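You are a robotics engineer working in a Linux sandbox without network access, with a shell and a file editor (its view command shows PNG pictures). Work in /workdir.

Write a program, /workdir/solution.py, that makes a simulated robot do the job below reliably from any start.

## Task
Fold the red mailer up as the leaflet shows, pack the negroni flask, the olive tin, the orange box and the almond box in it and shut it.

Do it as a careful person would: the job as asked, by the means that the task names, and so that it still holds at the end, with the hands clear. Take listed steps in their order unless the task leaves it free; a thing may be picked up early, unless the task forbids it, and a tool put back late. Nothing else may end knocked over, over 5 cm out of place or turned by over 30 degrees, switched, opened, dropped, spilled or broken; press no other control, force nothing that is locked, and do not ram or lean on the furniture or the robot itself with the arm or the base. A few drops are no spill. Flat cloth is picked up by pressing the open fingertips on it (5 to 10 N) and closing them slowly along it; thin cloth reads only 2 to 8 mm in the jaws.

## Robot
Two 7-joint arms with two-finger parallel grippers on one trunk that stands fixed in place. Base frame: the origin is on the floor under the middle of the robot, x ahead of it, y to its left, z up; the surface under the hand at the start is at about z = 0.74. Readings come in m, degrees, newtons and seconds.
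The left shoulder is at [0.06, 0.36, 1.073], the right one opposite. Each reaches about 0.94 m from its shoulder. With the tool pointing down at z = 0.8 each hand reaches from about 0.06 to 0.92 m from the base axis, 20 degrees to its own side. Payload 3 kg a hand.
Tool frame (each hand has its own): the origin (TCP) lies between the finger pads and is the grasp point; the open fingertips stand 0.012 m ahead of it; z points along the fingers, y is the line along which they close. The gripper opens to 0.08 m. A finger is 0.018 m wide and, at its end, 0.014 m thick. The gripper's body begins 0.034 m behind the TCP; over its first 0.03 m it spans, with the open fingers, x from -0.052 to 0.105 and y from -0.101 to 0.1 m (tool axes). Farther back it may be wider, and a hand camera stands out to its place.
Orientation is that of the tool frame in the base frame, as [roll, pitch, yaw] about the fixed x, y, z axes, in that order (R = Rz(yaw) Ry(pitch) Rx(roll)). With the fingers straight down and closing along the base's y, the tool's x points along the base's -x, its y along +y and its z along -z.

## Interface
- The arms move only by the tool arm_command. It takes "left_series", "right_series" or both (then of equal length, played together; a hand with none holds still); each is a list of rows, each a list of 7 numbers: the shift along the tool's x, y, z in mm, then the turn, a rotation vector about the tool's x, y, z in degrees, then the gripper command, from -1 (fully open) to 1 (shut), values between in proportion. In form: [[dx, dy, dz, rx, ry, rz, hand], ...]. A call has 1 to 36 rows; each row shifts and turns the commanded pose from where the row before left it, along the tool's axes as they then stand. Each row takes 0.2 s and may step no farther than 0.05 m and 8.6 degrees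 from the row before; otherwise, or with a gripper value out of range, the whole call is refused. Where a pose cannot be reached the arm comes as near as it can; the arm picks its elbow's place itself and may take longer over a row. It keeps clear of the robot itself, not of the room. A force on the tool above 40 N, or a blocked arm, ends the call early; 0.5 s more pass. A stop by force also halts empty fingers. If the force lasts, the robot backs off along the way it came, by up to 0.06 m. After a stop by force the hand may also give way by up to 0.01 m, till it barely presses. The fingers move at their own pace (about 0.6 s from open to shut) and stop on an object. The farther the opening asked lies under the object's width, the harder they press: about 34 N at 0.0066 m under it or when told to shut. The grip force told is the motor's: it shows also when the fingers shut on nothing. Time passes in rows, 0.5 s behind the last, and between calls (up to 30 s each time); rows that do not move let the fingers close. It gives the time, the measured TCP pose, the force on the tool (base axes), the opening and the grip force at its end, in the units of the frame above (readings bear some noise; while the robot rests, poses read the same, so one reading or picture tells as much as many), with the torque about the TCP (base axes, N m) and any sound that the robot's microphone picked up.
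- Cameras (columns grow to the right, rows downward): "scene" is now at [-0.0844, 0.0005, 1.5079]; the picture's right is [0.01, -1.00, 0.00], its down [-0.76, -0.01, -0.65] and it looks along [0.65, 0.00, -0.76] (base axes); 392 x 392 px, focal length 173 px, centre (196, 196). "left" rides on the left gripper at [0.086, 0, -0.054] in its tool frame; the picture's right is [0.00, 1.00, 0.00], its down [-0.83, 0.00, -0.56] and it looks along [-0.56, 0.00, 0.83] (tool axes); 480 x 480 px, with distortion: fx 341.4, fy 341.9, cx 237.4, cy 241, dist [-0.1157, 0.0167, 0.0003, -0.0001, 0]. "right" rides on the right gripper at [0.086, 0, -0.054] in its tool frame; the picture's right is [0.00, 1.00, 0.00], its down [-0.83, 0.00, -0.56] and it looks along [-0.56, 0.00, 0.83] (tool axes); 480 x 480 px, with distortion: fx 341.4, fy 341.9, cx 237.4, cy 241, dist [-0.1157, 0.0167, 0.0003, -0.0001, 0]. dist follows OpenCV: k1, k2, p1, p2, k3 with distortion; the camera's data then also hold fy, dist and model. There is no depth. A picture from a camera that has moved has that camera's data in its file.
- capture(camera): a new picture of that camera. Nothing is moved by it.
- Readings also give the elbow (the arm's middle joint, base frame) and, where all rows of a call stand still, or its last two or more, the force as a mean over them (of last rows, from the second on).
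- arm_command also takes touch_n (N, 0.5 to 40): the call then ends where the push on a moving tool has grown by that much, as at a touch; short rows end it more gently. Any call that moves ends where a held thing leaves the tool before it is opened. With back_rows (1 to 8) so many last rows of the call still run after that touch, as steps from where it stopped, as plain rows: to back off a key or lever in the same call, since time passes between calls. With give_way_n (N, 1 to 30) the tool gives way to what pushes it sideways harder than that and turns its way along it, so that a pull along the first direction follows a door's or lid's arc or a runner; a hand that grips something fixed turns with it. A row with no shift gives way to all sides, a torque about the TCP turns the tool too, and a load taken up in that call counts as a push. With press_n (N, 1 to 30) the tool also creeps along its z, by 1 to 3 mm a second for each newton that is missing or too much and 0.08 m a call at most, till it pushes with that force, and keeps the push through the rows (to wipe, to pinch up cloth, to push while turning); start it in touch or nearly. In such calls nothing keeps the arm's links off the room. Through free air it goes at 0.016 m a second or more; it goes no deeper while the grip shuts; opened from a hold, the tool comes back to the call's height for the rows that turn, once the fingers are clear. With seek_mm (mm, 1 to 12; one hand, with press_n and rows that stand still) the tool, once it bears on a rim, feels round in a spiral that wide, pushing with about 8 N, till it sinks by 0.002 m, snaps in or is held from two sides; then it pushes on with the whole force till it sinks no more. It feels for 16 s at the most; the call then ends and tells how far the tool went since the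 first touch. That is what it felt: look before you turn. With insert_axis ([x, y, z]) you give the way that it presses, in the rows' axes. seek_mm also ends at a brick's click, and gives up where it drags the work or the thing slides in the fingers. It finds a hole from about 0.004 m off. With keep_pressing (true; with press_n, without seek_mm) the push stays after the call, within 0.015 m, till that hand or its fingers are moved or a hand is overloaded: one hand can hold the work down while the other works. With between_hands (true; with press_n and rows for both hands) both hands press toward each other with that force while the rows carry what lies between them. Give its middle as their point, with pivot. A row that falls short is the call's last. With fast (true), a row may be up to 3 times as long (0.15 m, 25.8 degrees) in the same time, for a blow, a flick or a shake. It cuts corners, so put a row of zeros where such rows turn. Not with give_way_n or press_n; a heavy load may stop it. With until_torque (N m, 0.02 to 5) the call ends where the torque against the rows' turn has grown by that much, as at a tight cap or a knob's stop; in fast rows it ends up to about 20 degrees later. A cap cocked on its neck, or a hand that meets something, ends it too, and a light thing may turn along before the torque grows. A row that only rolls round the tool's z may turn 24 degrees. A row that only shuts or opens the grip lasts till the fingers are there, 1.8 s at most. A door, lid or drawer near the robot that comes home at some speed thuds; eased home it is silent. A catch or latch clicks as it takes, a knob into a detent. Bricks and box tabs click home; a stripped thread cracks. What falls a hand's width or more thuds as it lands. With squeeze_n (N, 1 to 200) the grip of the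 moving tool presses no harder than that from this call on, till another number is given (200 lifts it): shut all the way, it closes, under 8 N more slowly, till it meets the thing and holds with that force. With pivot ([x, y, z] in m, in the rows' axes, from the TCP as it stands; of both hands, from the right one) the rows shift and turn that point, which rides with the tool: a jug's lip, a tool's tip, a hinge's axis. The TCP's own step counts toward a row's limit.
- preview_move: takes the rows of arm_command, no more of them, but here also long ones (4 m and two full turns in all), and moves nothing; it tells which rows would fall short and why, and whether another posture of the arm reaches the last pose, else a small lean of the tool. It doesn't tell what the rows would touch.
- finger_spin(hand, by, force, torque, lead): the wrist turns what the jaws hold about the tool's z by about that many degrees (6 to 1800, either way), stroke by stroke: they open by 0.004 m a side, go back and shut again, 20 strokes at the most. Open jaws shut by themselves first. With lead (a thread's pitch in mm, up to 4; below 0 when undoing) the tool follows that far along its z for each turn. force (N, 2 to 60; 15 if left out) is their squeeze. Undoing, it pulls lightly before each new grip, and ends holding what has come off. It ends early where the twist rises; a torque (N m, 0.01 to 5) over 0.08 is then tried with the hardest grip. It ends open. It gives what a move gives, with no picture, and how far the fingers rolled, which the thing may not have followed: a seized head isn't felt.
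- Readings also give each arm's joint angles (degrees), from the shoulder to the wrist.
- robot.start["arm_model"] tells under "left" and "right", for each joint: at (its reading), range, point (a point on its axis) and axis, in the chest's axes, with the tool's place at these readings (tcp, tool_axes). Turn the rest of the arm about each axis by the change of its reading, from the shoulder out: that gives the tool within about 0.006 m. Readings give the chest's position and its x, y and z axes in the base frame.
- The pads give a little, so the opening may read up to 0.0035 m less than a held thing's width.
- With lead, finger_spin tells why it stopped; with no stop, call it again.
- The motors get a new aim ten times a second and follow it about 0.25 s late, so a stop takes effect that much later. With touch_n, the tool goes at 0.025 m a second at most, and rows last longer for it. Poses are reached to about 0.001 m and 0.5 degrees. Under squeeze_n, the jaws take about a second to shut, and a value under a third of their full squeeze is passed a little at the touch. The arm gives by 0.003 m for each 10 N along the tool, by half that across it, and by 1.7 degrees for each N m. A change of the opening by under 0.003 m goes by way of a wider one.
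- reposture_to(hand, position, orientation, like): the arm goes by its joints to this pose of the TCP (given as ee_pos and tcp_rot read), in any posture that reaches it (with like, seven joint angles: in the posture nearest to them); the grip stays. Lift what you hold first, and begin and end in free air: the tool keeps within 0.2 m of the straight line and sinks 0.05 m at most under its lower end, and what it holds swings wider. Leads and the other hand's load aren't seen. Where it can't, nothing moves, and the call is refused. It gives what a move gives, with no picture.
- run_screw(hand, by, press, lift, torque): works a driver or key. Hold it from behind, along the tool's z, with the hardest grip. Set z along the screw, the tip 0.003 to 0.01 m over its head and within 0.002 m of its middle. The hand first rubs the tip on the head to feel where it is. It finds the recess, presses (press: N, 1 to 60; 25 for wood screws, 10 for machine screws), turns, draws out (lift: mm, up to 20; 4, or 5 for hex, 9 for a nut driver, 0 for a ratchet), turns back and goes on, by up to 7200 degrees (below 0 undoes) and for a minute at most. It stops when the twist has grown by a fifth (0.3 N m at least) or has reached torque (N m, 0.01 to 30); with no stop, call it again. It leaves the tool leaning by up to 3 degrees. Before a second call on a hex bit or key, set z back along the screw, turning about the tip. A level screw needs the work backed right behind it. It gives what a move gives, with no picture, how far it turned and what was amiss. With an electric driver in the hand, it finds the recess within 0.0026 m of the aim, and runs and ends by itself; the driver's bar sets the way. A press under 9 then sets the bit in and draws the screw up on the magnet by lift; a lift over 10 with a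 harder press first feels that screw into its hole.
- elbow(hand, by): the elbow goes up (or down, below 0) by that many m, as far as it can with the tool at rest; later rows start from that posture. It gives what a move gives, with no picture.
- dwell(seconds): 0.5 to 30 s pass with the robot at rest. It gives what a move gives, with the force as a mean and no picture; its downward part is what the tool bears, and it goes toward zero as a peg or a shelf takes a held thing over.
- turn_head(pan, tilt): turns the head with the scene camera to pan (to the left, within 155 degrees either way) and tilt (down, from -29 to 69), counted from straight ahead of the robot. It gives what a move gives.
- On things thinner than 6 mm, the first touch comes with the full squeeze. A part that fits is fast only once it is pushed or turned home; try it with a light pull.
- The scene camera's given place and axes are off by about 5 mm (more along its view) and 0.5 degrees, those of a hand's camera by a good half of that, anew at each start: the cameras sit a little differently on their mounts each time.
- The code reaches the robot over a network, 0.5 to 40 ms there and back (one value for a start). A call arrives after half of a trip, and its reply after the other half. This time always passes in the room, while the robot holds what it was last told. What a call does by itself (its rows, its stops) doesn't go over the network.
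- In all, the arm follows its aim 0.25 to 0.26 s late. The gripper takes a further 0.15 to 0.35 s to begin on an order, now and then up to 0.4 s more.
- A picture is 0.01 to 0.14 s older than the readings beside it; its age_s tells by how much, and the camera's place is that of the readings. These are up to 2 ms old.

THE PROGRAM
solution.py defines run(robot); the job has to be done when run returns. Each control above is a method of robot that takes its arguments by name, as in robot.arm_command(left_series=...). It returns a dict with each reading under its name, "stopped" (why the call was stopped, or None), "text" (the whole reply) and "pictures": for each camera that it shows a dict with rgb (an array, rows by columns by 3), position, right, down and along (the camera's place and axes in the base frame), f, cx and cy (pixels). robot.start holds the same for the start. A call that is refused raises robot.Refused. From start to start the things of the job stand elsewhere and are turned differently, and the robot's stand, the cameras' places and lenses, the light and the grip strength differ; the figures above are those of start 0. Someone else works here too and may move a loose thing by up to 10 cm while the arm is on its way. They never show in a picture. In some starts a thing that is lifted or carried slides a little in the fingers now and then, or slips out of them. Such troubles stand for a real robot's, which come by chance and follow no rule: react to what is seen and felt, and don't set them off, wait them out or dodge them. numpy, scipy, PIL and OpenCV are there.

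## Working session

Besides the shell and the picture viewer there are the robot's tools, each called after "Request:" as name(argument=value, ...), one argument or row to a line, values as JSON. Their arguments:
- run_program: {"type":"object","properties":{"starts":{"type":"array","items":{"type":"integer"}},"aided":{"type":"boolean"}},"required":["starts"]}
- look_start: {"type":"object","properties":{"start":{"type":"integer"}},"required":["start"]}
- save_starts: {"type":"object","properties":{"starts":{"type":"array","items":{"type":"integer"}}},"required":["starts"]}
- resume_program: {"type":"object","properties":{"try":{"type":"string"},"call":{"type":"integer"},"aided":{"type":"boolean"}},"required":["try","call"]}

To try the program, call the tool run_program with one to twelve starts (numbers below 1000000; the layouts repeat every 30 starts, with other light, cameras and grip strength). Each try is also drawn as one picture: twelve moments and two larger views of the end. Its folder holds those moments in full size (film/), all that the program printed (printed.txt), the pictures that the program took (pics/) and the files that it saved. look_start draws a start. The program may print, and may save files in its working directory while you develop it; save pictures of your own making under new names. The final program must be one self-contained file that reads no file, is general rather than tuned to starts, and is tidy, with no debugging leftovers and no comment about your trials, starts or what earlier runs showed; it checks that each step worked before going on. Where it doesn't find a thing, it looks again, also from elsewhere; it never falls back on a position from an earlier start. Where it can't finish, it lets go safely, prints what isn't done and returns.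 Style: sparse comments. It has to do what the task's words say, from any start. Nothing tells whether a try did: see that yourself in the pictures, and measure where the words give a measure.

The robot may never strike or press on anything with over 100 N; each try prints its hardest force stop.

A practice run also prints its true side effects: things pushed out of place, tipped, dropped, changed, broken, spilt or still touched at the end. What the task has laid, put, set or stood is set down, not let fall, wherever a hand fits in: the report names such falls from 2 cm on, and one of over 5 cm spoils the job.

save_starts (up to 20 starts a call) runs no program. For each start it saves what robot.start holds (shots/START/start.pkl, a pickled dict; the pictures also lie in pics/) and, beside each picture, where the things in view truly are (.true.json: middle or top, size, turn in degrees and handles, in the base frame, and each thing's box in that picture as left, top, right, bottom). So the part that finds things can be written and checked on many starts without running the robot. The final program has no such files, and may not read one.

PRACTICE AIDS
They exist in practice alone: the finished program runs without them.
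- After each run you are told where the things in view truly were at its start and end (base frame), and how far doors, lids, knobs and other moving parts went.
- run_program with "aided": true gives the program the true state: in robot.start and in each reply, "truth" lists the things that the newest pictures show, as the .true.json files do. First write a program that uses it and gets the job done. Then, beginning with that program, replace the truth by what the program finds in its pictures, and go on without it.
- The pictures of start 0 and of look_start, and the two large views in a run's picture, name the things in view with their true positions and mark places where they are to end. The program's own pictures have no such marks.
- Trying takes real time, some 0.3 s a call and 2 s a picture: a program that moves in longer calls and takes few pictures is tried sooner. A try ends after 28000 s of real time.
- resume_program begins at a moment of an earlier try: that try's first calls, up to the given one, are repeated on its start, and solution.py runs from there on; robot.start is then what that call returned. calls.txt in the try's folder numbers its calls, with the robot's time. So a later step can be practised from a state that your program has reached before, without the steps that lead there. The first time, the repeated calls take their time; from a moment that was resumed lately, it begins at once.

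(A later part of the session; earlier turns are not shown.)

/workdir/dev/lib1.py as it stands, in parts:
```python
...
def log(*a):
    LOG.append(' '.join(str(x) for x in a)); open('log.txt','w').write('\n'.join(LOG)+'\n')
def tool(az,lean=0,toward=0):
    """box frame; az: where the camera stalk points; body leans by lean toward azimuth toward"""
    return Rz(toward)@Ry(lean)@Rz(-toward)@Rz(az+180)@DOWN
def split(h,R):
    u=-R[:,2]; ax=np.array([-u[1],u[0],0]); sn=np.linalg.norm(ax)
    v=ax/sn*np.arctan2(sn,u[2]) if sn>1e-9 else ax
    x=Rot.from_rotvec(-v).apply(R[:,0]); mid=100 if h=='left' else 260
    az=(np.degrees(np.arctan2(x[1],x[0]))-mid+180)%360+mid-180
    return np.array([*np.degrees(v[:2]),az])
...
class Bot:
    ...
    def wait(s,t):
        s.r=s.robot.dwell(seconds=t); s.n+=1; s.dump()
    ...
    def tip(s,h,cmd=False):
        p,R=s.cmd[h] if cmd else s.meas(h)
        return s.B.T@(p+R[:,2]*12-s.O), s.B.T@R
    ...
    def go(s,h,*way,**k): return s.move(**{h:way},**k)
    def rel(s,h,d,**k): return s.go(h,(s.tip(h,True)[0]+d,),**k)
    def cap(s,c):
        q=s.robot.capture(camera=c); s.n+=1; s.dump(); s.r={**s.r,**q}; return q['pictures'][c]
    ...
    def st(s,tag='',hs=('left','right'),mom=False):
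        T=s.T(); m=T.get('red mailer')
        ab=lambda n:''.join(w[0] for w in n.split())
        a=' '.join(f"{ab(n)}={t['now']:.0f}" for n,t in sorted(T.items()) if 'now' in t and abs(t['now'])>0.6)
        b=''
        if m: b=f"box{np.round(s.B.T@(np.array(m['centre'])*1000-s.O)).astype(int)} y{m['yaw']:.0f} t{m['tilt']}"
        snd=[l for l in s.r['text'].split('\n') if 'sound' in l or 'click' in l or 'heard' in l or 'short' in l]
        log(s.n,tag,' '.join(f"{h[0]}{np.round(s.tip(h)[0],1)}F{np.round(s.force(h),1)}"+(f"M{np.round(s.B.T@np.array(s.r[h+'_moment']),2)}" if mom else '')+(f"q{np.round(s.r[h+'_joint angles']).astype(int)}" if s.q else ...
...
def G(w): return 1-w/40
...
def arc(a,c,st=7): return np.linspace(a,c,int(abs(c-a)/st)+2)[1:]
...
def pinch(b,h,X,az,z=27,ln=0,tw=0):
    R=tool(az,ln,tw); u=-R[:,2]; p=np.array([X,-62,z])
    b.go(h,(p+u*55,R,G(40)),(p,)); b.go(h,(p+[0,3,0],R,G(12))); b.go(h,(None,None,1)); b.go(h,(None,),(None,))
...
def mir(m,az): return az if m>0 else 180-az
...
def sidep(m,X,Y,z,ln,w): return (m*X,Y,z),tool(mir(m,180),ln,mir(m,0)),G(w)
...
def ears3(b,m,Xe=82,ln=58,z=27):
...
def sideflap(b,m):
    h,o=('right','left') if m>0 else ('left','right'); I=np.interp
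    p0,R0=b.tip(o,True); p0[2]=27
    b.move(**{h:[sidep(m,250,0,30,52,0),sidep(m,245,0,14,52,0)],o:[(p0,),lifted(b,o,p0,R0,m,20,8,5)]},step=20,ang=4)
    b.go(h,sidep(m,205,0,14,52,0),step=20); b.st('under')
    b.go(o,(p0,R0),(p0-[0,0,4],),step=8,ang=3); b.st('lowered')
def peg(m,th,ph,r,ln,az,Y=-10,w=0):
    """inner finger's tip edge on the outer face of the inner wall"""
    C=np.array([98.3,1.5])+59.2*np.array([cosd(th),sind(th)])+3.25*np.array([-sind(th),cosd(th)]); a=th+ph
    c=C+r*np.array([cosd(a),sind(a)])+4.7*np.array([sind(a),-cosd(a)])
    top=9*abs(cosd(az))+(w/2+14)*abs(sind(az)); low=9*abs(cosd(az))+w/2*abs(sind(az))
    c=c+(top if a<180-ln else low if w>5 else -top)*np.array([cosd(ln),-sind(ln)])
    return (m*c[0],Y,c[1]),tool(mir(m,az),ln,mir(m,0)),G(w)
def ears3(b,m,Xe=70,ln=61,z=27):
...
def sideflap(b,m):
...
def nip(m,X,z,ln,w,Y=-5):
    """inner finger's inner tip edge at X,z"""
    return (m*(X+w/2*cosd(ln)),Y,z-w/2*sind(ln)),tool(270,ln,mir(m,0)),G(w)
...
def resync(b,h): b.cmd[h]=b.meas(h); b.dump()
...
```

Request:
resume_program(
  try="051_start11",
  call=143,
  aided=true,
)

```text
start 11: the program ran to its end; ended at 229 s after 8 calls; force stops 0; side effects: none; picture: runs/052_start11/film.png
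truly, at the start (base frame, m): red mailer middle [0.482, -0.016, 0.741], turned -97.0 degrees; negroni flask middle [0.531, 0.361, 0.749], turned -60.0 degrees; red mailer inside top [0.486, -0.017, 0.743], turned -97.0 degrees; olive tin middle [0.663, 0.245, 0.749], turned -61.0 degrees; orange box middle [0.517, -0.364, 0.749], turned -146.0 degrees; almond box middle [0.693, -0.383, 0.75], turned -96.0 degrees; red mailer right back ear middle [0.554, -0.147, 0.741], turned to 0.0 degrees (shut 90.0, open 0.0); red mailer right lid wing middle [0.645, -0.145, 0.741], turned to 0.0 degrees (shut 90.0, open 0.0); red mailer left inner wall middle [0.505, 0.175, 0.741], turned to 0.0 degrees (shut 90.0, open 0.0); red mailer left wall top middle [0.501, 0.143, 0.741], turned to 0.0 degrees (shut 90.0, open 0.0); red mailer right inner wall middle [0.459, -0.208, 0.741], turned to 0.0 degrees (shut 90.0, open 0.0); red mailer right wall top middle [0.463, -0.176, 0.741], turned to 0.0 degrees (shut 90.0, open 0.0); red mailer left back ear middle [0.583, 0.093, 0.741], turned to 0.0 degrees (shut 90.0, open 0.0); red mailer right outer wall middle [0.467, -0.144, 0.741], turned to -0.0 degrees (shut 90.0, open 0.0); red mailer left outer wall middle [0.497, 0.111, 0.741], turned to -0.0 degrees (shut 90.0, open 0.0); red mailer left lid wing middle [0.67, 0.07, 0.741], turned to 0.0 degrees (shut 90.0, open 0.0)
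truly, at the end (base frame, m): red mailer middle [0.606, -0.008, 0.741], turned -91.0 degrees; negroni flask middle [0.531, 0.361, 0.749], turned -60.0 degrees; red mailer inside top [0.61, -0.008, 0.743], turned -91.0 degrees; olive tin middle [0.649, 0.27, 0.749], turned -80.0 degrees; orange box middle [0.517, -0.364, 0.749], turned -146.0 degrees; almond box middle [0.693, -0.383, 0.75], turned -96.0 degrees; red mailer right inner wall middle [0.604, -0.115, 0.802], turned to 65.1 degrees (shut 90.0, open 0.0); red mailer left lid wing middle [0.676, 0.1, 0.859], turned to 1.5 degrees (shut 90.0, open 0.0); red mailer right wall top middle [0.604, -0.143, 0.791], turned to 47.9 degrees (shut 90.0, open 0.0); red mailer right front ear middle [0.567, -0.107, 0.773], turned to 80.0 degrees (shut 90.0, open 0.0); red mailer right outer wall middle [0.604, -0.125, 0.764], turned to 50.5 degrees (shut 90.0, open 0.0); red mailer right lid wing middle [0.673, -0.117, 0.859], turned to 1.3 degrees (shut 90.0, open 0.0); red mailer lid middle [0.675, -0.008, 0.858], turned to 2.9 degrees (shut 90.0, open 0.0); red mailer left back ear middle [0.676, 0.112, 0.769], turned to -15.2 degrees (shut 90.0, open 0.0); red mailer back wall middle [0.668, -0.008, 0.771], turned to 83.7 degrees (shut 90.0, open 0.0); red mailer front wall middle [0.543, -0.007, 0.77], turned to 81.6 degrees (shut 90.0, open 0.0)
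truly, parts that move: red mailer right back ear turns from 90 (shut) to 0 (open) degrees: 0 at the start, 0 to 0 on the way, 0 at the end; red mailer right lid wing turns from 90 (shut) to 0 (open) degrees: 0 at the start, 0 to 1.4 on the way, 1.3 at the end; red mailer left inner wall turns from 90 (shut) to 0 (open) degrees: 0 at the start, 0 to 0 on the way, 0 at the end; red mailer left wall top turns from 90 (shut) to 0 (open) degrees: 0 at the start, 0 to 0 on the way, 0 at the end; red mailer right inner wall turns from 90 (shut) to 0 (open) degrees: 0 at the start, 0 to 110.3 on the way, 65.1 at the end; red mailer right wall top turns from 90 (shut) to 0 (open) degrees: 0 at the start, 0 to 85.4 on the way, 47.9 at the end; red mailer left back ear turns from 90 (shut) to 0 (open) degrees: 0 at the start, -15.2 to 0 on the way, -15.2 at the end; red mailer right outer wall turns from 90 (shut) to 0 (open) degrees: -0 at the start, -0 to 90 on the way, 50.5 at the end
```

```bash
cd /workdir; dev/lg | sed -E 's/ l[a-z]+=-?[0-9]+//g'; tail -12 runs/051*/calls.txt | cut -c1-200; grep -i -c click runs/05*/*.txt
```

```text
21:17:15
['stopped', 'text', 'clock', 'left_ee_pos', 'left_tcp_rot', 'left_contact_force', 'left_mean force', 'left_moment', 'left_grip_width', 'left_grasp_force', 'left_joint angles', 'left_elbow', 'right_ee_pos', 'right_tcp_rot', 'right_contact_force', 'right_mean force', 'right_moment', 'right_grip_width', 'right_grasp_force', 'right_joint angles', 'right_elbow', "right joints allow a turn about the tool's z of", 'chest position', 'chest axes', 'head pan, tilt', 'truth', 'pictures', 'arm_model']
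144 press r[91.4 -3.3 17.7]F[-1.7 -4.2 9.1] box[9 1 1] y-90 t0 bw=89 fw=83 l=3 rfe=89 riw=77 rlw=1 row=88 rwt=72
0.0402 0.2 []
145 press r[90.7 -3.2 16.8]F[-2.3 -2.1 12.] box[9 1 2] y-90 t0 bw=89 fw=83 l=3 rfe=89 riw=68 rlw=1 row=88 rwt=80
0.0402 0.0 []
146 press r[90.5 -3.1 16.5]F[-0.4 -4.9 19.6] box[9 1 2] y-90 t0 bw=89 fw=83 l=3 rfe=89 riw=66 rlw=1 row=88 rwt=82
0.0402 0.1 []
147 press r[90.4 -2.8 16.1]F[-2.1 -7.6 22.9] box[9 1 2] y-90 t0 bw=89 fw=84 l=3 rfe=89 riw=63 rlw=1 row=88 rwt=85
0.0402 0.1 []
149 up r[93.9 -4.5 76.1]F[-0.6 0.1 -0.6] box[8 -4 1] y-91 t0 bw=88 fw=82 l=3 rfe=80 riw=65 rlw=1 row=51 rwt=48
0.0402 0.1 ['taken']
151 left off l[-121.2 109.5 127.9]F[0. 0.7 -0.7] r[93.7 -4.1 76.8]F[-0. -0.1 -0.4] box[8 -4 1] y-91 t0 bw=84 fw=82 l=3 rfe=80 riw=65 rlw=1 row=50 rwt=48
133 202.8 s arm_command
134 204.7 s arm_command
135 206.8 s arm_command
136 208.0 s arm_command
137 209.9 s arm_command
138 212.0 s arm_command
139 213.1 s arm_command
140 214.9 s arm_command
141 217.0 s arm_command
142 218.1 s arm_command
143 219.6 s arm_command
144 219.6 s capture
runs/050_start11/calls.txt:0
runs/050_start11/log.txt:0
runs/050_start11/printed.txt:0
runs/051_start11/calls.txt:0
runs/051_start11/log.txt:0
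runs/051_start11/printed.txt:0
runs/052_start11/calls.txt:0
runs/052_start11/log.txt:0
runs/052_start11/printed.txt:0
```

```bash
cd /workdir; dev/mk 051 137 <<'E'
def main(robot):
    b=Bot(robot); m=1; h='right'; o='left'; N=[(None,),(None,)]
    def s(t): b.st(t,[h]); log(b.r[h+'_grip_width'],b.r[h+'_grasp_force'],[l for l in b.r['text'].split('\n') if l.split(':')[0].split('_')[0] not in('left','right','clock','chest position','chest axes','head pan, tilt') and 'allow' not in l],[k for k in b.r if 'sound' in k])
    for z in (12,8,5):
        b.go(h,((95,-5,z),),*N,step=2); s('press')
    b.go(h,(None,None,G(12)),*N); s(12)
    b.go(h,((95,-5,4),),*N,step=2); s('press')
    b.go(h,((95,-5,24),),step=4); s('lift'); b.go(h,(None,None,G(40)),*N); s('opened'); b.wait(10); s('later'); b.cap(h)
E
```

```text
(no output)
```

Request:
resume_program(
  try="051_start11",
  call=137,
  aided=true,
)

```text
start 11: the program ran to its end; ended at 231 s after 9 calls; force stops 0; side effects: none; picture: runs/053_start11/film.png
truly, at the start (base frame, m): red mailer middle [0.482, -0.016, 0.741], turned -97.0 degrees; negroni flask middle [0.531, 0.361, 0.749], turned -60.0 degrees; red mailer inside top [0.486, -0.017, 0.743], turned -97.0 degrees; olive tin middle [0.663, 0.245, 0.749], turned -61.0 degrees; orange box middle [0.517, -0.364, 0.749], turned -146.0 degrees; almond box middle [0.693, -0.383, 0.75], turned -96.0 degrees; red mailer right back ear middle [0.554, -0.147, 0.741], turned to 0.0 degrees (shut 90.0, open 0.0); red mailer right lid wing middle [0.645, -0.145, 0.741], turned to 0.0 degrees (shut 90.0, open 0.0); red mailer left inner wall middle [0.505, 0.175, 0.741], turned to 0.0 degrees (shut 90.0, open 0.0); red mailer left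 wall top middle [0.501, 0.143, 0.741], turned to 0.0 degrees (shut 90.0, open 0.0); red mailer right inner wall middle [0.459, -0.208, 0.741], turned to 0.0 degrees (shut 90.0, open 0.0); red mailer right wall top middle [0.463, -0.176, 0.741], turned to 0.0 degrees (shut 90.0, open 0.0); red mailer left back ear middle [0.583, 0.093, 0.741], turned to 0.0 degrees (shut 90.0, open 0.0); red mailer right outer wall middle [0.467, -0.144, 0.741], turned to -0.0 degrees (shut 90.0, open 0.0); red mailer left outer wall middle [0.497, 0.111, 0.741], turned to -0.0 degrees (shut 90.0, open 0.0); red mailer left lid wing middle [0.67, 0.07, 0.741], turned to 0.0 degrees (shut 90.0, open 0.0)
truly, at the end (base frame, m): red mailer middle [0.611, 0.002, 0.741], turned -90.0 degrees; negroni flask middle [0.531, 0.361, 0.749], turned -60.0 degrees; red mailer inside top [0.615, 0.002, 0.743], turned -90.0 degrees; olive tin middle [0.649, 0.27, 0.749], turned -80.0 degrees; orange box middle [0.517, -0.364, 0.749], turned -146.0 degrees; almond box middle [0.693, -0.383, 0.75], turned -96.0 degrees; red mailer right inner wall middle [0.611, -0.089, 0.772], turned to 92.1 degrees (shut 90.0, open 0.0); red mailer right outer wall middle [0.611, -0.096, 0.771], turned to 89.5 degrees (shut 90.0, open 0.0); red mailer right wall top middle [0.611, -0.093, 0.801], turned to 87.2 degrees (shut 90.0, open 0.0); red mailer right front ear middle [0.575, -0.093, 0.772], turned to 89.5 degrees (shut 90.0, open 0.0); red mailer left lid wing middle [0.664, 0.111, 0.859], turned to 1.5 degrees (shut 90.0, open 0.0); red mailer right lid wing middle [0.664, -0.107, 0.859], turned to 1.3 degrees (shut 90.0, open 0.0); red mailer left back ear middle [0.676, 0.122, 0.77], turned to -15.2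 degrees (shut 90.0, open 0.0); red mailer front wall middle [0.549, 0.002, 0.771], turned to 84.2 degrees (shut 90.0, open 0.0); red mailer back wall middle [0.669, 0.002, 0.771], turned to 91.3 degrees (shut 90.0, open 0.0); red mailer lid middle [0.664, 0.002, 0.858], turned to 3.1 degrees (shut 90.0, open 0.0)
truly, parts that move: red mailer right back ear turns from 90 (shut) to 0 (open) degrees: 0 at the start, 0 to 0 on the way, 0 at the end; red mailer right lid wing turns from 90 (shut) to 0 (open) degrees: 0 at the start, 0 to 1.4 on the way, 1.3 at the end; red mailer left inner wall turns from 90 (shut) to 0 (open) degrees: 0 at the start, 0 to 0 on the way, 0 at the end; red mailer left wall top turns from 90 (shut) to 0 (open) degrees: 0 at the start, 0 to 0 on the way, 0 at the end; red mailer right inner wall turns from 90 (shut) to 0 (open) degrees: 0 at the start, 0 to 110.3 on the way, 92.1 at the end; red mailer right wall top turns from 90 (shut) to 0 (open) degrees: 0 at the start, 0 to 87.4 on the way, 87.2 at the end; red mailer left back ear turns from 90 (shut) to 0 (open) degrees: 0 at the start, -15.2 to 0 on the way, -15.2 at the end; red mailer right outer wall turns from 90 (shut) to 0 (open) degrees: -0 at the start, -0 to 90.4 on the way, 89.5 at the end
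```

```bash
cd /workdir; dev/lg | sed -E 's/ l[a-z]+=-?[0-9]+//g'
```

```text
21:19:39
138 press r[92.5 -2.7 17.7]F[2.9 -6.7 17.9] box[-3 2 2] y-90 t0 bw=91 fw=83 l=3 rfe=90 riw=109 rlw=1 row=90 rwt=71
0.0092 17.4 [] []
139 press r[92.5 -2.6 17.5]F[4.7 -6. 24.8] box[-3 2 2] y-90 t0 bw=91 fw=83 l=3 rfe=90 riw=108 rlw=1 row=90 rwt=73
0.0092 17.3 [] []
140 press r[92.5 -2.4 17.1]F[6.3 -8.9 31.2] box[-3 2 2] y-90 t0 bw=91 fw=83 l=3 rfe=90 riw=103 rlw=1 row=90 rwt=77
0.0093 17.4 [] []
141 12 r[92.6 -1.5 17.3]F[0.2 -0.3 1.5] box[-3 3 1] y-90 t0 bw=91 fw=84 l=4 rfe=90 riw=101 rlw=1 row=90 rwt=78
0.0122 0.1 [] []
142 press r[90.8 -1.3 15.8]F[1.6 -5.4 29.4] box[-3 3 1] y-90 t0 bw=91 fw=84 l=4 rfe=91 riw=93 rlw=1 row=90 rwt=87 heard: click, click
0.0127 0.8 ['heard: click, click'] []
143 lift r[92.6 -4.6 19.9]F[-0. -0.1 -0.4] box[-2 1 1] y-90 t0 bw=91 fw=84 l=3 rfe=90 riw=92 rlw=1 row=90 rwt=87
0.0123 0.1 [] []
144 opened r[92.6 -4.6 19.9]F[0.4 0.2 0.3] box[-2 1 1] y-90 t0 bw=91 fw=84 l=3 rfe=90 riw=92 rlw=1 row=90 rwt=87
0.0403 0.1 [] []
145 later r[92.6 -4.6 19.9]F[0.5 -0.3 0.3] box[-2 1 1] y-90 t0 bw=91 fw=84 l=3 rfe=90 riw=92 rlw=1 row=90 rwt=87
0.0403 0.1 [] []
```

```bash
cd /workdir; cat >> dev/lib1.py <<'E'
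def heard(b): return [l for l in b.r['text'].split('\n') if l.startswith('heard')]
def rollover(b,m):
    h,o=('right','left') if m>0 else ('left','right'); N=[(None,),(None,)]
    Q=lambda f: peg(m,90,f,45,np.interp(f,[0,60],[40,25]),270)
    b.go(h,*[Q(t) for t in arc(0,30,6)])
    b.go(h,nip(m,92,88,28,0),nip(m,86,88,25,54),*N,step=5)
    b.go(h,nip(m,68,78,20,54),nip(m,54,64,18,54),nip(m,53,52,10,50),step=6); b.cap(h); b.st('110')
    b.rel(o,[0,0,4],step=4); b.go(o,(None,None,G(40)),*N); p,R=b.tip(o,True)
    S=lambda X,Y,z: sidep(-m,X,Y,z,58,0)
    b.go(o,(p-R[:,2]*60,),((-220*m,-50,130),tool(270,30,mir(m,180)),1),S(190,60,125),S(175,135,125),S(122,135,125)); b.go(o,S(122,100,128),S(122,73,128),step=9); b.cap('scene'); b.st('held')
    b.go(h,nip(m,58,39,5,44),nip(m,68,29,0,33),nip(m,77,25,0,24),step=4); b.st('165')
    for k in range(3):
        b.go(h,((95*m,-5,25),None,1),*N,*N,*N,step=2,squeeze_n=8); b.st('shut'); log(b.r[h+'_grip_width'],b.r[h+'_grasp_force'])
        b.go(h,((95*m,-5,7),),*N,step=2); b.st('press')
        if heard(b): break
        b.go(h,(None,None,G(12)),*N); b.go(h,((95*m,-5,6),),*N); b.st('press2')
        if heard(b): break
        b.go(h,((95*m,-5,25),),step=4)
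    b.go(h,((95*m,-5,25),),step=4,squeeze_n=200); b.go(h,(None,None,G(40)),*N); b.go(h,((95*m,-5,85),)); b.cap(h); b.st('up')
    b.go(o,S(122,110,128),S(200,110,128),step=15)
E
dev/mk 053 145 <<'E'
def main(robot):
    b=Bot(robot); h='right'; o='left'; resync(b,h); resync(b,o)
    b.go(h,((95,-5,85),)); b.go(o,sidep(-1,122,110,128,58,0),sidep(-1,220,110,128,58,0),step=15)
    b.go(h,((100,-50,100),tool(0,20,0),G(40)))
    pinch(b,h,60,0,30,20,0); b.st('pinch'); b.rel(h,[0,0,-4],step=2); b.cap('scene'); b.st('pinch')
    ears3(b,-1); sideflap(b,-1); rollover(b,-1); b.cap('scene'); b.st('end')
E
sed -i 's/p0,R0=b.tip(o,True); p0\[2\]=27$/p0,R0=b.tip(o,True); p0[2]+=4/' dev/lib1.py solution.py; grep -n "p0\[2\]" solution.py
```

```text
277:    p0,R0=b.tip(o,True); p0[2]+=4
301:    p0,R0=b.tip(o,True); p0[2]+=4
```

Request:
resume_program(
  try="053_start11",
  call=145,
  aided=true,
)

```text
start 11: the program ran to its end; ended at 330 s after 59 calls; force stops 0; side effects: none; picture: runs/054_start11/film.png
truly, at the start (base frame, m): red mailer middle [0.482, -0.016, 0.741], turned -97.0 degrees; negroni flask middle [0.531, 0.361, 0.749], turned -60.0 degrees; red mailer inside top [0.486, -0.017, 0.743], turned -97.0 degrees; olive tin middle [0.663, 0.245, 0.749], turned -61.0 degrees; orange box middle [0.517, -0.364, 0.749], turned -146.0 degrees; almond box middle [0.693, -0.383, 0.75], turned -96.0 degrees; red mailer right back ear middle [0.554, -0.147, 0.741], turned to 0.0 degrees (shut 90.0, open 0.0); red mailer right lid wing middle [0.645, -0.145, 0.741], turned to 0.0 degrees (shut 90.0, open 0.0); red mailer left inner wall middle [0.505, 0.175, 0.741], turned to 0.0 degrees (shut 90.0, open 0.0); red mailer left wall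 top middle [0.501, 0.143, 0.741], turned to 0.0 degrees (shut 90.0, open 0.0); red mailer right inner wall middle [0.459, -0.208, 0.741], turned to 0.0 degrees (shut 90.0, open 0.0); red mailer right wall top middle [0.463, -0.176, 0.741], turned to 0.0 degrees (shut 90.0, open 0.0); red mailer left back ear middle [0.583, 0.093, 0.741], turned to 0.0 degrees (shut 90.0, open 0.0); red mailer right outer wall middle [0.467, -0.144, 0.741], turned to -0.0 degrees (shut 90.0, open 0.0); red mailer left outer wall middle [0.497, 0.111, 0.741], turned to -0.0 degrees (shut 90.0, open 0.0); red mailer left lid wing middle [0.67, 0.07, 0.741], turned to 0.0 degrees (shut 90.0, open 0.0)
truly, at the end (base frame, m): red mailer middle [0.61, 0.002, 0.741], turned -90.0 degrees; negroni flask middle [0.531, 0.361, 0.749], turned -60.0 degrees; red mailer inside top [0.614, 0.002, 0.743], turned -90.0 degrees; olive tin middle [0.693, 0.284, 0.749], turned -67.0 degrees; orange box middle [0.517, -0.364, 0.749], turned -146.0 degrees; almond box middle [0.693, -0.383, 0.75], turned -96.0 degrees; red mailer left wall top middle [0.611, 0.098, 0.802], turned to 74.0 degrees (shut 90.0, open 0.0); red mailer left inner wall middle [0.611, 0.09, 0.774], turned to 97.9 degrees (shut 90.0, open 0.0); red mailer left outer wall middle [0.611, 0.101, 0.771], turned to 89.2 degrees (shut 90.0, open 0.0); red mailer left lid wing middle [0.668, 0.111, 0.859], turned to 1.3 degrees (shut 90.0, open 0.0); red mailer left front ear middle [0.578, 0.098, 0.77], turned to 89.5 degrees (shut 90.0, open 0.0); red mailer lid middle [0.668, 0.002, 0.858], turned to 3.1 degrees (shut 90.0, open 0.0); red mailer right lid wing middle [0.667, -0.107, 0.859], turned to 1.4 degrees (shut 90.0, open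 0.0); red mailer front wall middle [0.551, 0.003, 0.771], turned to 89.8 degrees (shut 90.0, open 0.0); red mailer back wall middle [0.67, 0.002, 0.771], turned to 89.0 degrees (shut 90.0, open 0.0); red mailer tuck flap middle [0.665, 0.002, 0.941], turned to 0.6 degrees (shut 90.0, open 0.0)
truly, parts that move: red mailer right back ear turns from 90 (shut) to 0 (open) degrees: 0 at the start, 0 to 0 on the way, 0 at the end; red mailer right lid wing turns from 90 (shut) to 0 (open) degrees: 0 at the start, 0 to 2.3 on the way, 1.4 at the end; red mailer left inner wall turns from 90 (shut) to 0 (open) degrees: 0 at the start, -1.4 to 97.9 on the way, 97.9 at the end; red mailer left wall top turns from 90 (shut) to 0 (open) degrees: 0 at the start, -1.3 to 98.3 on the way, 74 at the end; red mailer right inner wall turns from 90 (shut) to 0 (open) degrees: 0 at the start, 0 to 110.3 on the way, 92.2 at the end; red mailer right wall top turns from 90 (shut) to 0 (open) degrees: 0 at the start, 0 to 87.4 on the way, 87.1 at the end; red mailer left back ear turns from 90 (shut) to 0 (open) degrees: 0 at the start, -15.2 to 155.5 on the way, 89.4 at the end; red mailer right outer wall turns from 90 (shut) to 0 (open) degrees: -0 at the start, -0 to 90.4 on the way, 89.5 at the end
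```

```bash
cd /workdir; dev/lg | sed -E 's/ r(be|fe|iw|lw|ow|wt)=-?[0-9]+//g'
```

```text
21:26:26
152 pinch l[-218.8 109.9 127.4]F[0.5 0.3 -0.7] r[60.9 -57.9 30.1]F[-0.3 -1.3 1.2] box[-5 1 2] y-90 t0 bw=91 fw=90 lbe=-15 llw=1 l=3
154 pinch l[-218.8 109.8 127.5]F[-0.1 -0.1 0.1] r[60.4 -57.7 30.1]F[-0.9 -1.8 7.5] box[-6 1 2] y-90 t0 bw=91 fw=90 lbe=-15 llw=1 l=3
157 pulled l[-109.2 -5.8 26.6]F[-1.9 0.9 -0.7] r[60.9 -57.2 30.]F[0.7 0.4 6.8] box[-5 2 2] y-90 t0 fw=90 lbe=-15 lfe=85 lwt=1
160 pulled l[-117.2 11.2 26.4]F[-4.7 1.8 -0.2] r[60.8 -58.1 29.9]F[2.8 -1.9 6.9] box[-6 -1 2] y-89 t0 fw=90 lbe=73 lfe=46 lwt=1
164 in l[-70.3 2.5 26.3]F[-0.7 0.2 -0.8] r[60.7 -57.7 29.9]F[0.9 -2. 8.4] box[-5 2 2] y-90 t0 bw=91 fw=90 lbe=156 lfe=154 lwt=1
165 out l[-165.6 -0.6 26.8]F[0.9 -0.1 0.] r[60. -58. 29.9]F[-0.7 -2.3 8.] box[-6 1 2] y-90 t0 fw=90 lbe=81 lfe=82 lwt=1
167 under l[-204.4 -0.8 13.9]F[-0.1 -0.6 0.5] r[63.3 -61.7 49.6]F[0.8 -0.2 -0.8] box[-4 1 35] y-90 t9 fw=90 lbe=81 lfe=81 liw=-1 low=-1 lwt=-1
168 lowered l[-204.7 -1. 14.]F[-1. -1. 0.3] r[59.4 -59.6 29.8]F[0.1 0.1 6.2] box[-7 2 7] y-90 t5 fw=90 lbe=81 lfe=81 liw=6 low=11 lwt=7
169 35 l[-186.6 -10.7 49.2]F[-1.5 -0.3 -0.9] r[59.6 -59.4 29.8]F[0.3 -1. 6.1] box[-6 2 6] y-90 t5 fw=89 lbe=83 lfe=82 liw=7 low=30 lwt=8
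170 60 l[-160.4 -11.3 73.1]F[-0.2 1.3 -0.2] r[59.7 -59.9 29.7]F[2.1 -1.3 7.4] box[-7 1 6] y-89 t5 fw=89 lbe=87 lfe=87 liw=5 low=58 lwt=6
172 75 l[-136. -10. 86.4]F[-1.4 0. 0.6] r[59.3 -57.1 30.1]F[0.9 -1.7 8.9] box[-7 2 1] y-90 t0 fw=90 lfe=88 liw=4 llw=1 low=75 lwt=4
173 90 l[-111.5 -11.1 90.9]F[-0.5 0.2 0.7] r[59.3 -57.1 30.1]F[-0.2 1.6 6.] box[-7 2 2] y-90 t0 fw=90 lfe=90 liw=4 llw=1 low=90 lwt=4
177 110 l[-79.8 -5.3 48.6]F[-5.1 -0.8 4.3] r[60.1 -57. 29.8]F[1.5 0.9 6.4] box[-5 3 1] y-91 t0 fw=90 lbe=90 lfe=90 liw=9 low=90 lwt=93
182 held l[-78.1 -5.5 47.2]F[-0.2 1.3 0.6] r[121.8 74.8 128.3]F[0.9 1. 0.1] box[-1 2 1] y-91 t0 bw=89 fw=90 lfe=89 liw=7 llw=1 low=88 lwt=98 l=3
183 165 l[-90. -5.5 24.2]F[-0.3 -0.5 1.9] r[121.7 74.8 128.1]F[0.8 0.7 -0.4] box[-1 2 1] y-91 t0 bw=89 fw=90 lfe=90 liw=60 llw=1 low=89 lwt=98
184 shut l[-94.9 -5.6 24.6]F[-0.2 0.1 0.8] r[121.7 74.8 128.1]F[-0.5 0.3 -0.4] box[-6 3 2] y-90 t0 bw=89 fw=90 lfe=90 liw=63 llw=1 low=89 lwt=98
0.0222 8.5
185 press l[-93. -2.7 15.3]F[0.3 -2.2 19.3] r[121.7 74.5 128.4]F[-1.1 0.4 -0.1] box[-5 4 1] y-90 t0 bw=89 fw=90 lfe=90 liw=67 llw=1 low=89 lwt=95
187 press2 l[-92.9 -2.5 15.4]F[0.8 -2.2 19.1] r[121.7 74.5 128.4]F[-0.4 0.6 -0.2] box[-5 4 1] y-90 t0 bw=89 fw=90 lfe=90 liw=67 llw=1 low=89 lwt=95
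189 shut l[-95.1 -5.6 23.5]F[0.2 -0. -0.8] r[121.7 74.8 128.1]F[-0.5 0.7 0.7] box[-8 1 5] y-90 t2 bw=89 fw=90 lfe=90 liw=67 llw=1 low=89 lwt=94
0.024 5.9
190 press l[-94.2 -4.5 15.6]F[-4. -6.3 23.2] r[121.7 74.4 128.5]F[-0.1 0.9 -0.3] box[-6 2 1] y-90 t0 bw=89 fw=90 lfe=90 liw=68 llw=1 low=89 lwt=94
192 press2 l[-94.1 -4.3 15.6]F[-1.9 -5.6 19.7] r[121.7 74.4 128.5]F[0.7 -0.3 -0.5] box[-6 2 1] y-90 t0 bw=89 fw=90 lfe=90 liw=69 llw=1 low=89 lwt=93
194 shut l[-95.5 -6.6 24.2]F[0. 0. 0.] r[121.6 74.8 128.1]F[0.1 -0.3 -0.6] box[-8 0 6] y-90 t2 bw=89 fw=90 lfe=90 liw=70 llw=1 low=89 lwt=93
0.0233 5.9
195 press l[-94.2 -3.9 15.5]F[-4.3 -5.4 21.2] r[121.7 74.4 128.5]F[0.3 -0.3 -0.7] box[-6 2 1] y-90 t0 bw=89 fw=90 lfe=90 liw=70 llw=1 low=89 lwt=92
197 press2 l[-94. -3.6 15.5]F[-2.2 -4.7 20.3] r[121.6 74.4 128.4]F[0.3 0.2 -0.1] box[-6 2 1] y-90 t0 bw=89 fw=90 lfe=90 liw=71 llw=1 low=89 lwt=92
202 up l[-95.8 -6. 84.7]F[-0.1 -0.3 0.2] r[121.7 75. 127.9]F[0.2 -0.6 -0.1] box[-2 0 1] y-90 t0 bw=89 fw=90 lfe=90 liw=98 llw=1 low=89 lwt=74 l=3
204 end l[-95.9 -5.6 85.]F[-0.1 -0.1 -0.5] r[200.6 111.5 126.5]F[0.3 -0.6 -0.2] box[-2 0 1] y-90 t0 bw=89 fw=90 lfe=90 liw=98 llw=1 low=89 lwt=74 l=3
```

```bash
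cd /workdir; cat >> dev/lib1.py <<'E'
def seat(b,m):
    h,o=('right','left') if m>0 else ('left','right'); N=[(None,),(None,)]
    def s(t): b.st(t,[h]); log(b.r[h+'_grip_width'],b.r[h+'_grasp_force'])
    for k in range(3):
        b.go(h,((95*m,-5,22),None,1),*N,*N,*N,step=2,squeeze_n=200); s('shut')
        b.go(h,*N,*N,squeeze_n=5); s('eased')
        b.go(h,((95*m,-5,6),),*N,step=2); s('press')
        if heard(b): break
        b.go(h,(None,None,G(12)),*N); b.go(h,((95*m,-5,5),),*N); s('press2')
        if heard(b): break
        b.go(h,((95*m,-5,22),),step=4)
    b.go(h,((95*m,-5,22),),step=4); b.go(h,(None,None,G(40)),*N,squeeze_n=200); b.go(h,((95*m,-5,85),)); b.cap(h); b.st('up')
    b.go(o,sidep(-m,122,110,128,58,0),sidep(-m,200,110,128,58,0),step=15)
E
dev/mk 054 183 <<'E'
def main(robot):
    b=Bot(robot); seat(b,-1); b.cap('scene'); b.st('end')
E
```

```text
(no output)
```

Request:
resume_program(
  try="054_start11",
  call=183,
  aided=true,
)

```text
start 11: the program ran to its end; ended at 335 s after 24 calls; force stops 0; side effects: none; picture: runs/055_start11/film.png
truly, at the start (base frame, m): red mailer middle [0.482, -0.016, 0.741], turned -97.0 degrees; negroni flask middle [0.531, 0.361, 0.749], turned -60.0 degrees; red mailer inside top [0.486, -0.017, 0.743], turned -97.0 degrees; olive tin middle [0.663, 0.245, 0.749], turned -61.0 degrees; orange box middle [0.517, -0.364, 0.749], turned -146.0 degrees; almond box middle [0.693, -0.383, 0.75], turned -96.0 degrees; red mailer right back ear middle [0.554, -0.147, 0.741], turned to 0.0 degrees (shut 90.0, open 0.0); red mailer right lid wing middle [0.645, -0.145, 0.741], turned to 0.0 degrees (shut 90.0, open 0.0); red mailer left inner wall middle [0.505, 0.175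, 0.741], turned to 0.0 degrees (shut 90.0, open 0.0); red mailer left wall top middle [0.501, 0.143, 0.741], turned to 0.0 degrees (shut 90.0, open 0.0); red mailer right inner wall middle [0.459, -0.208, 0.741], turned to 0.0 degrees (shut 90.0, open 0.0); red mailer right wall top middle [0.463, -0.176, 0.741], turned to 0.0 degrees (shut 90.0, open 0.0); red mailer left back ear middle [0.583, 0.093, 0.741], turned to 0.0 degrees (shut 90.0, open 0.0); red mailer right outer wall middle [0.467, -0.144, 0.741], turned to -0.0 degrees (shut 90.0, open 0.0); red mailer left outer wall middle [0.497, 0.111, 0.741], turned to -0.0 degrees (shut 90.0, open 0.0); red mailer left lid wing middle [0.67, 0.07, 0.741], turned to 0.0 degrees (shut 90.0, open 0.0)
truly, at the end (base frame, m): red mailer middle [0.611, 0.0, 0.741], turned -91.0 degrees; negroni flask middle [0.531, 0.361, 0.749], turned -60.0 degrees; red mailer inside top [0.615, 0.0, 0.743], turned -91.0 degrees; olive tin middle [0.693, 0.284, 0.749], turned -67.0 degrees; orange box middle [0.517, -0.364, 0.749], turned -146.0 degrees; almond box middle [0.693, -0.383, 0.75], turned -96.0 degrees; red mailer left wall top middle [0.612, 0.095, 0.8], turned to 90.7 degrees (shut 90.0, open 0.0); red mailer left inner wall middle [0.612, 0.092, 0.771], turned to 88.6 degrees (shut 90.0, open 0.0); red mailer left outer wall middle [0.612, 0.099, 0.771], turned to 89.5 degrees (shut 90.0, open 0.0); red mailer left lid wing middle [0.67, 0.108, 0.859], turned to 1.3 degrees (shut 90.0, open 0.0); red mailer left front ear middle [0.579, 0.096, 0.77], turned to 89.5 degrees (shut 90.0, open 0.0); red mailer right lid wing middle [0.667, -0.109, 0.859], turned to 1.5 degrees (shut 90.0, open 0.0); red mailer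 lid middle [0.669, -0.001, 0.858], turned to 3.1 degrees (shut 90.0, open 0.0); red mailer front wall middle [0.552, 0.001, 0.771], turned to 89.5 degrees (shut 90.0, open 0.0); red mailer back wall middle [0.67, -0.001, 0.771], turned to 89.0 degrees (shut 90.0, open 0.0); red mailer tuck flap middle [0.665, -0.001, 0.941], turned to 0.6 degrees (shut 90.0, open 0.0)
truly, parts that move: red mailer right back ear turns from 90 (shut) to 0 (open) degrees: 0 at the start, 0 to 0 on the way, 0 at the end; red mailer right lid wing turns from 90 (shut) to 0 (open) degrees: 0 at the start, 0 to 3.6 on the way, 1.5 at the end; red mailer left inner wall turns from 90 (shut) to 0 (open) degrees: 0 at the start, -1.4 to 100.5 on the way, 88.6 at the end; red mailer left wall top turns from 90 (shut) to 0 (open) degrees: 0 at the start, -1.4 to 98.4 on the way, 90.7 at the end; red mailer right inner wall turns from 90 (shut) to 0 (open) degrees: 0 at the start, 0 to 92.2 on the way, 92.2 at the end; red mailer right wall top turns from 90 (shut) to 0 (open) degrees: 0 at the start, 0 to 87.2 on the way, 87 at the end; red mailer left back ear turns from 90 (shut) to 0 (open) degrees: 0 at the start, -15.2 to 155.1 on the way, 89.5 at the end; red mailer right outer wall turns from 90 (shut) to 0 (open) degrees: -0 at the start, -0 to 89.5 on the way, 89.5 at the end
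```

```bash
cd /workdir; dev/lg | sed -E 's/ r(be|fe|iw|lw|ow|wt)=-?[0-9]+//g'
```

```text
21:37:26
184 shut l[-95. -5.1 23.4]F[-0.3 -1.5 7.4] box[0 3 3] y-90 t1 bw=89 fw=90 lbe=90 lfe=90 liw=100 llw=1 low=90 lwt=80 heard: click, click
0.0088 33.2
185 eased l[-95. -5. 23.4]F[-0.4 -1.3 7.6] box[0 3 3] y-90 t1 bw=89 fw=90 lbe=90 lfe=90 liw=100 llw=1 low=90 lwt=80
0.0093 7.7
186 press l[-95.1 -4.2 15.4]F[-1.3 -7.2 22.8] box[0 3 3] y-90 t1 bw=89 fw=90 lbe=90 lfe=90 liw=90 llw=1 low=90 lwt=90
0.0094 6.3
188 press2 l[-94.6 -3.8 15.6]F[-3.2 -5.8 24.8] box[-1 3 1] y-91 t0 bw=89 fw=90 lbe=90 lfe=90 liw=89 llw=1 low=90 lwt=90
0.0124 0.1
190 shut l[-94.7 -5.6 20.4]F[0.3 -1.4 0.3] box[0 2 2] y-91 t0 bw=89 fw=90 lbe=90 lfe=90 liw=90 llw=1 low=90 lwt=91
0.0092 32.9
191 eased l[-94.8 -5.6 20.4]F[0.1 0.1 0.6] box[0 2 2] y-91 t0 bw=89 fw=90 lbe=90 lfe=90 liw=90 llw=1 low=90 lwt=91
0.0095 8.0
192 press l[-93.9 -4.2 15.5]F[-3.9 -6.4 20.] box[1 3 2] y-91 t0 bw=89 fw=90 lbe=90 lfe=90 liw=90 llw=1 low=90 lwt=91
0.0095 6.3
194 press2 l[-93.1 -3.9 15.6]F[-0.1 -4.3 23.7] box[1 2 2] y-91 t0 bw=89 fw=90 lbe=90 lfe=90 liw=89 llw=1 low=90 lwt=90
0.0128 0.1
196 shut l[-94.6 -6. 20.5]F[-0.3 -0.3 0.] box[1 2 2] y-90 t0 bw=89 fw=90 lbe=90 lfe=90 liw=90 llw=1 low=90 lwt=91
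0.0088 32.8
197 eased l[-94.6 -6.1 20.5]F[-0. -0.7 -1.] box[1 2 2] y-90 t0 bw=89 fw=90 lbe=90 lfe=90 liw=90 llw=1 low=90 lwt=91
0.0096 7.6
198 press l[-93.9 -4.5 15.7]F[-2.5 -4.9 21.2] box[1 2 2] y-90 t0 bw=89 fw=90 lbe=90 lfe=90 liw=89 llw=1 low=90 lwt=91
0.0096 6.7
200 press2 l[-93.1 -4.2 15.6]F[0.4 -6.2 22.7] box[1 1 2] y-91 t0 bw=89 fw=90 lbe=90 lfe=90 liw=89 llw=1 low=90 lwt=91
0.0124 0.1
205 up l[-94.9 -4.1 84.1]F[0.7 -0.2 0.] r[121.8 74.7 128.]F[0.1 0.2 -0.1] box[0 1 1] y-91 t0 fw=90 lbe=90 lfe=90 liw=89 llw=1 low=90 lwt=91 l=3
207 end l[-95.1 -4. 84.1]F[1. 0.1 0.2] r[199.8 111.6 128.5]F[0.9 0.5 -0.3] box[0 1 1] y-91 t0 bw=89 fw=90 lfe=90 liw=89 llw=1 low=90 lwt=91 l=3
```

```bash
cd /workdir; ls; ls dev; wc -l dev/lib1.py; cat dev/mk; cat dev/lg
```

```text
dev
pics
runs
shots
solution.py
start0
all_a.png
all_b.png
arm.py
e.py
lg
lib0.py
lib1.py
mk
mont.py
rect.py
survey.py
t.py
top.py
v.png
v2.png
364 dev/lib1.py
#!/bin/bash
# mk [try call] < experiment
cd /workdir; cat > dev/e.py; cat dev/lib1.py > solution.py
if [ -n "$1" ]; then python3 -c "
import pickle,glob
print('RESUME=',pickle.load(open(glob.glob('runs/$1*/state.pkl')[0],'rb'))[$2])" >> solution.py; fi
cat dev/e.py >> solution.py
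#!/bin/bash
cd /workdir; date +%T; d=$(ls -d runs/* | tail -1); grep -v -E "^(left_|right_|chest|head|clock)" $d/log.txt | sed -E 's/ +/ /g; s/\[ /[/g; s/ \]/]/g'
```

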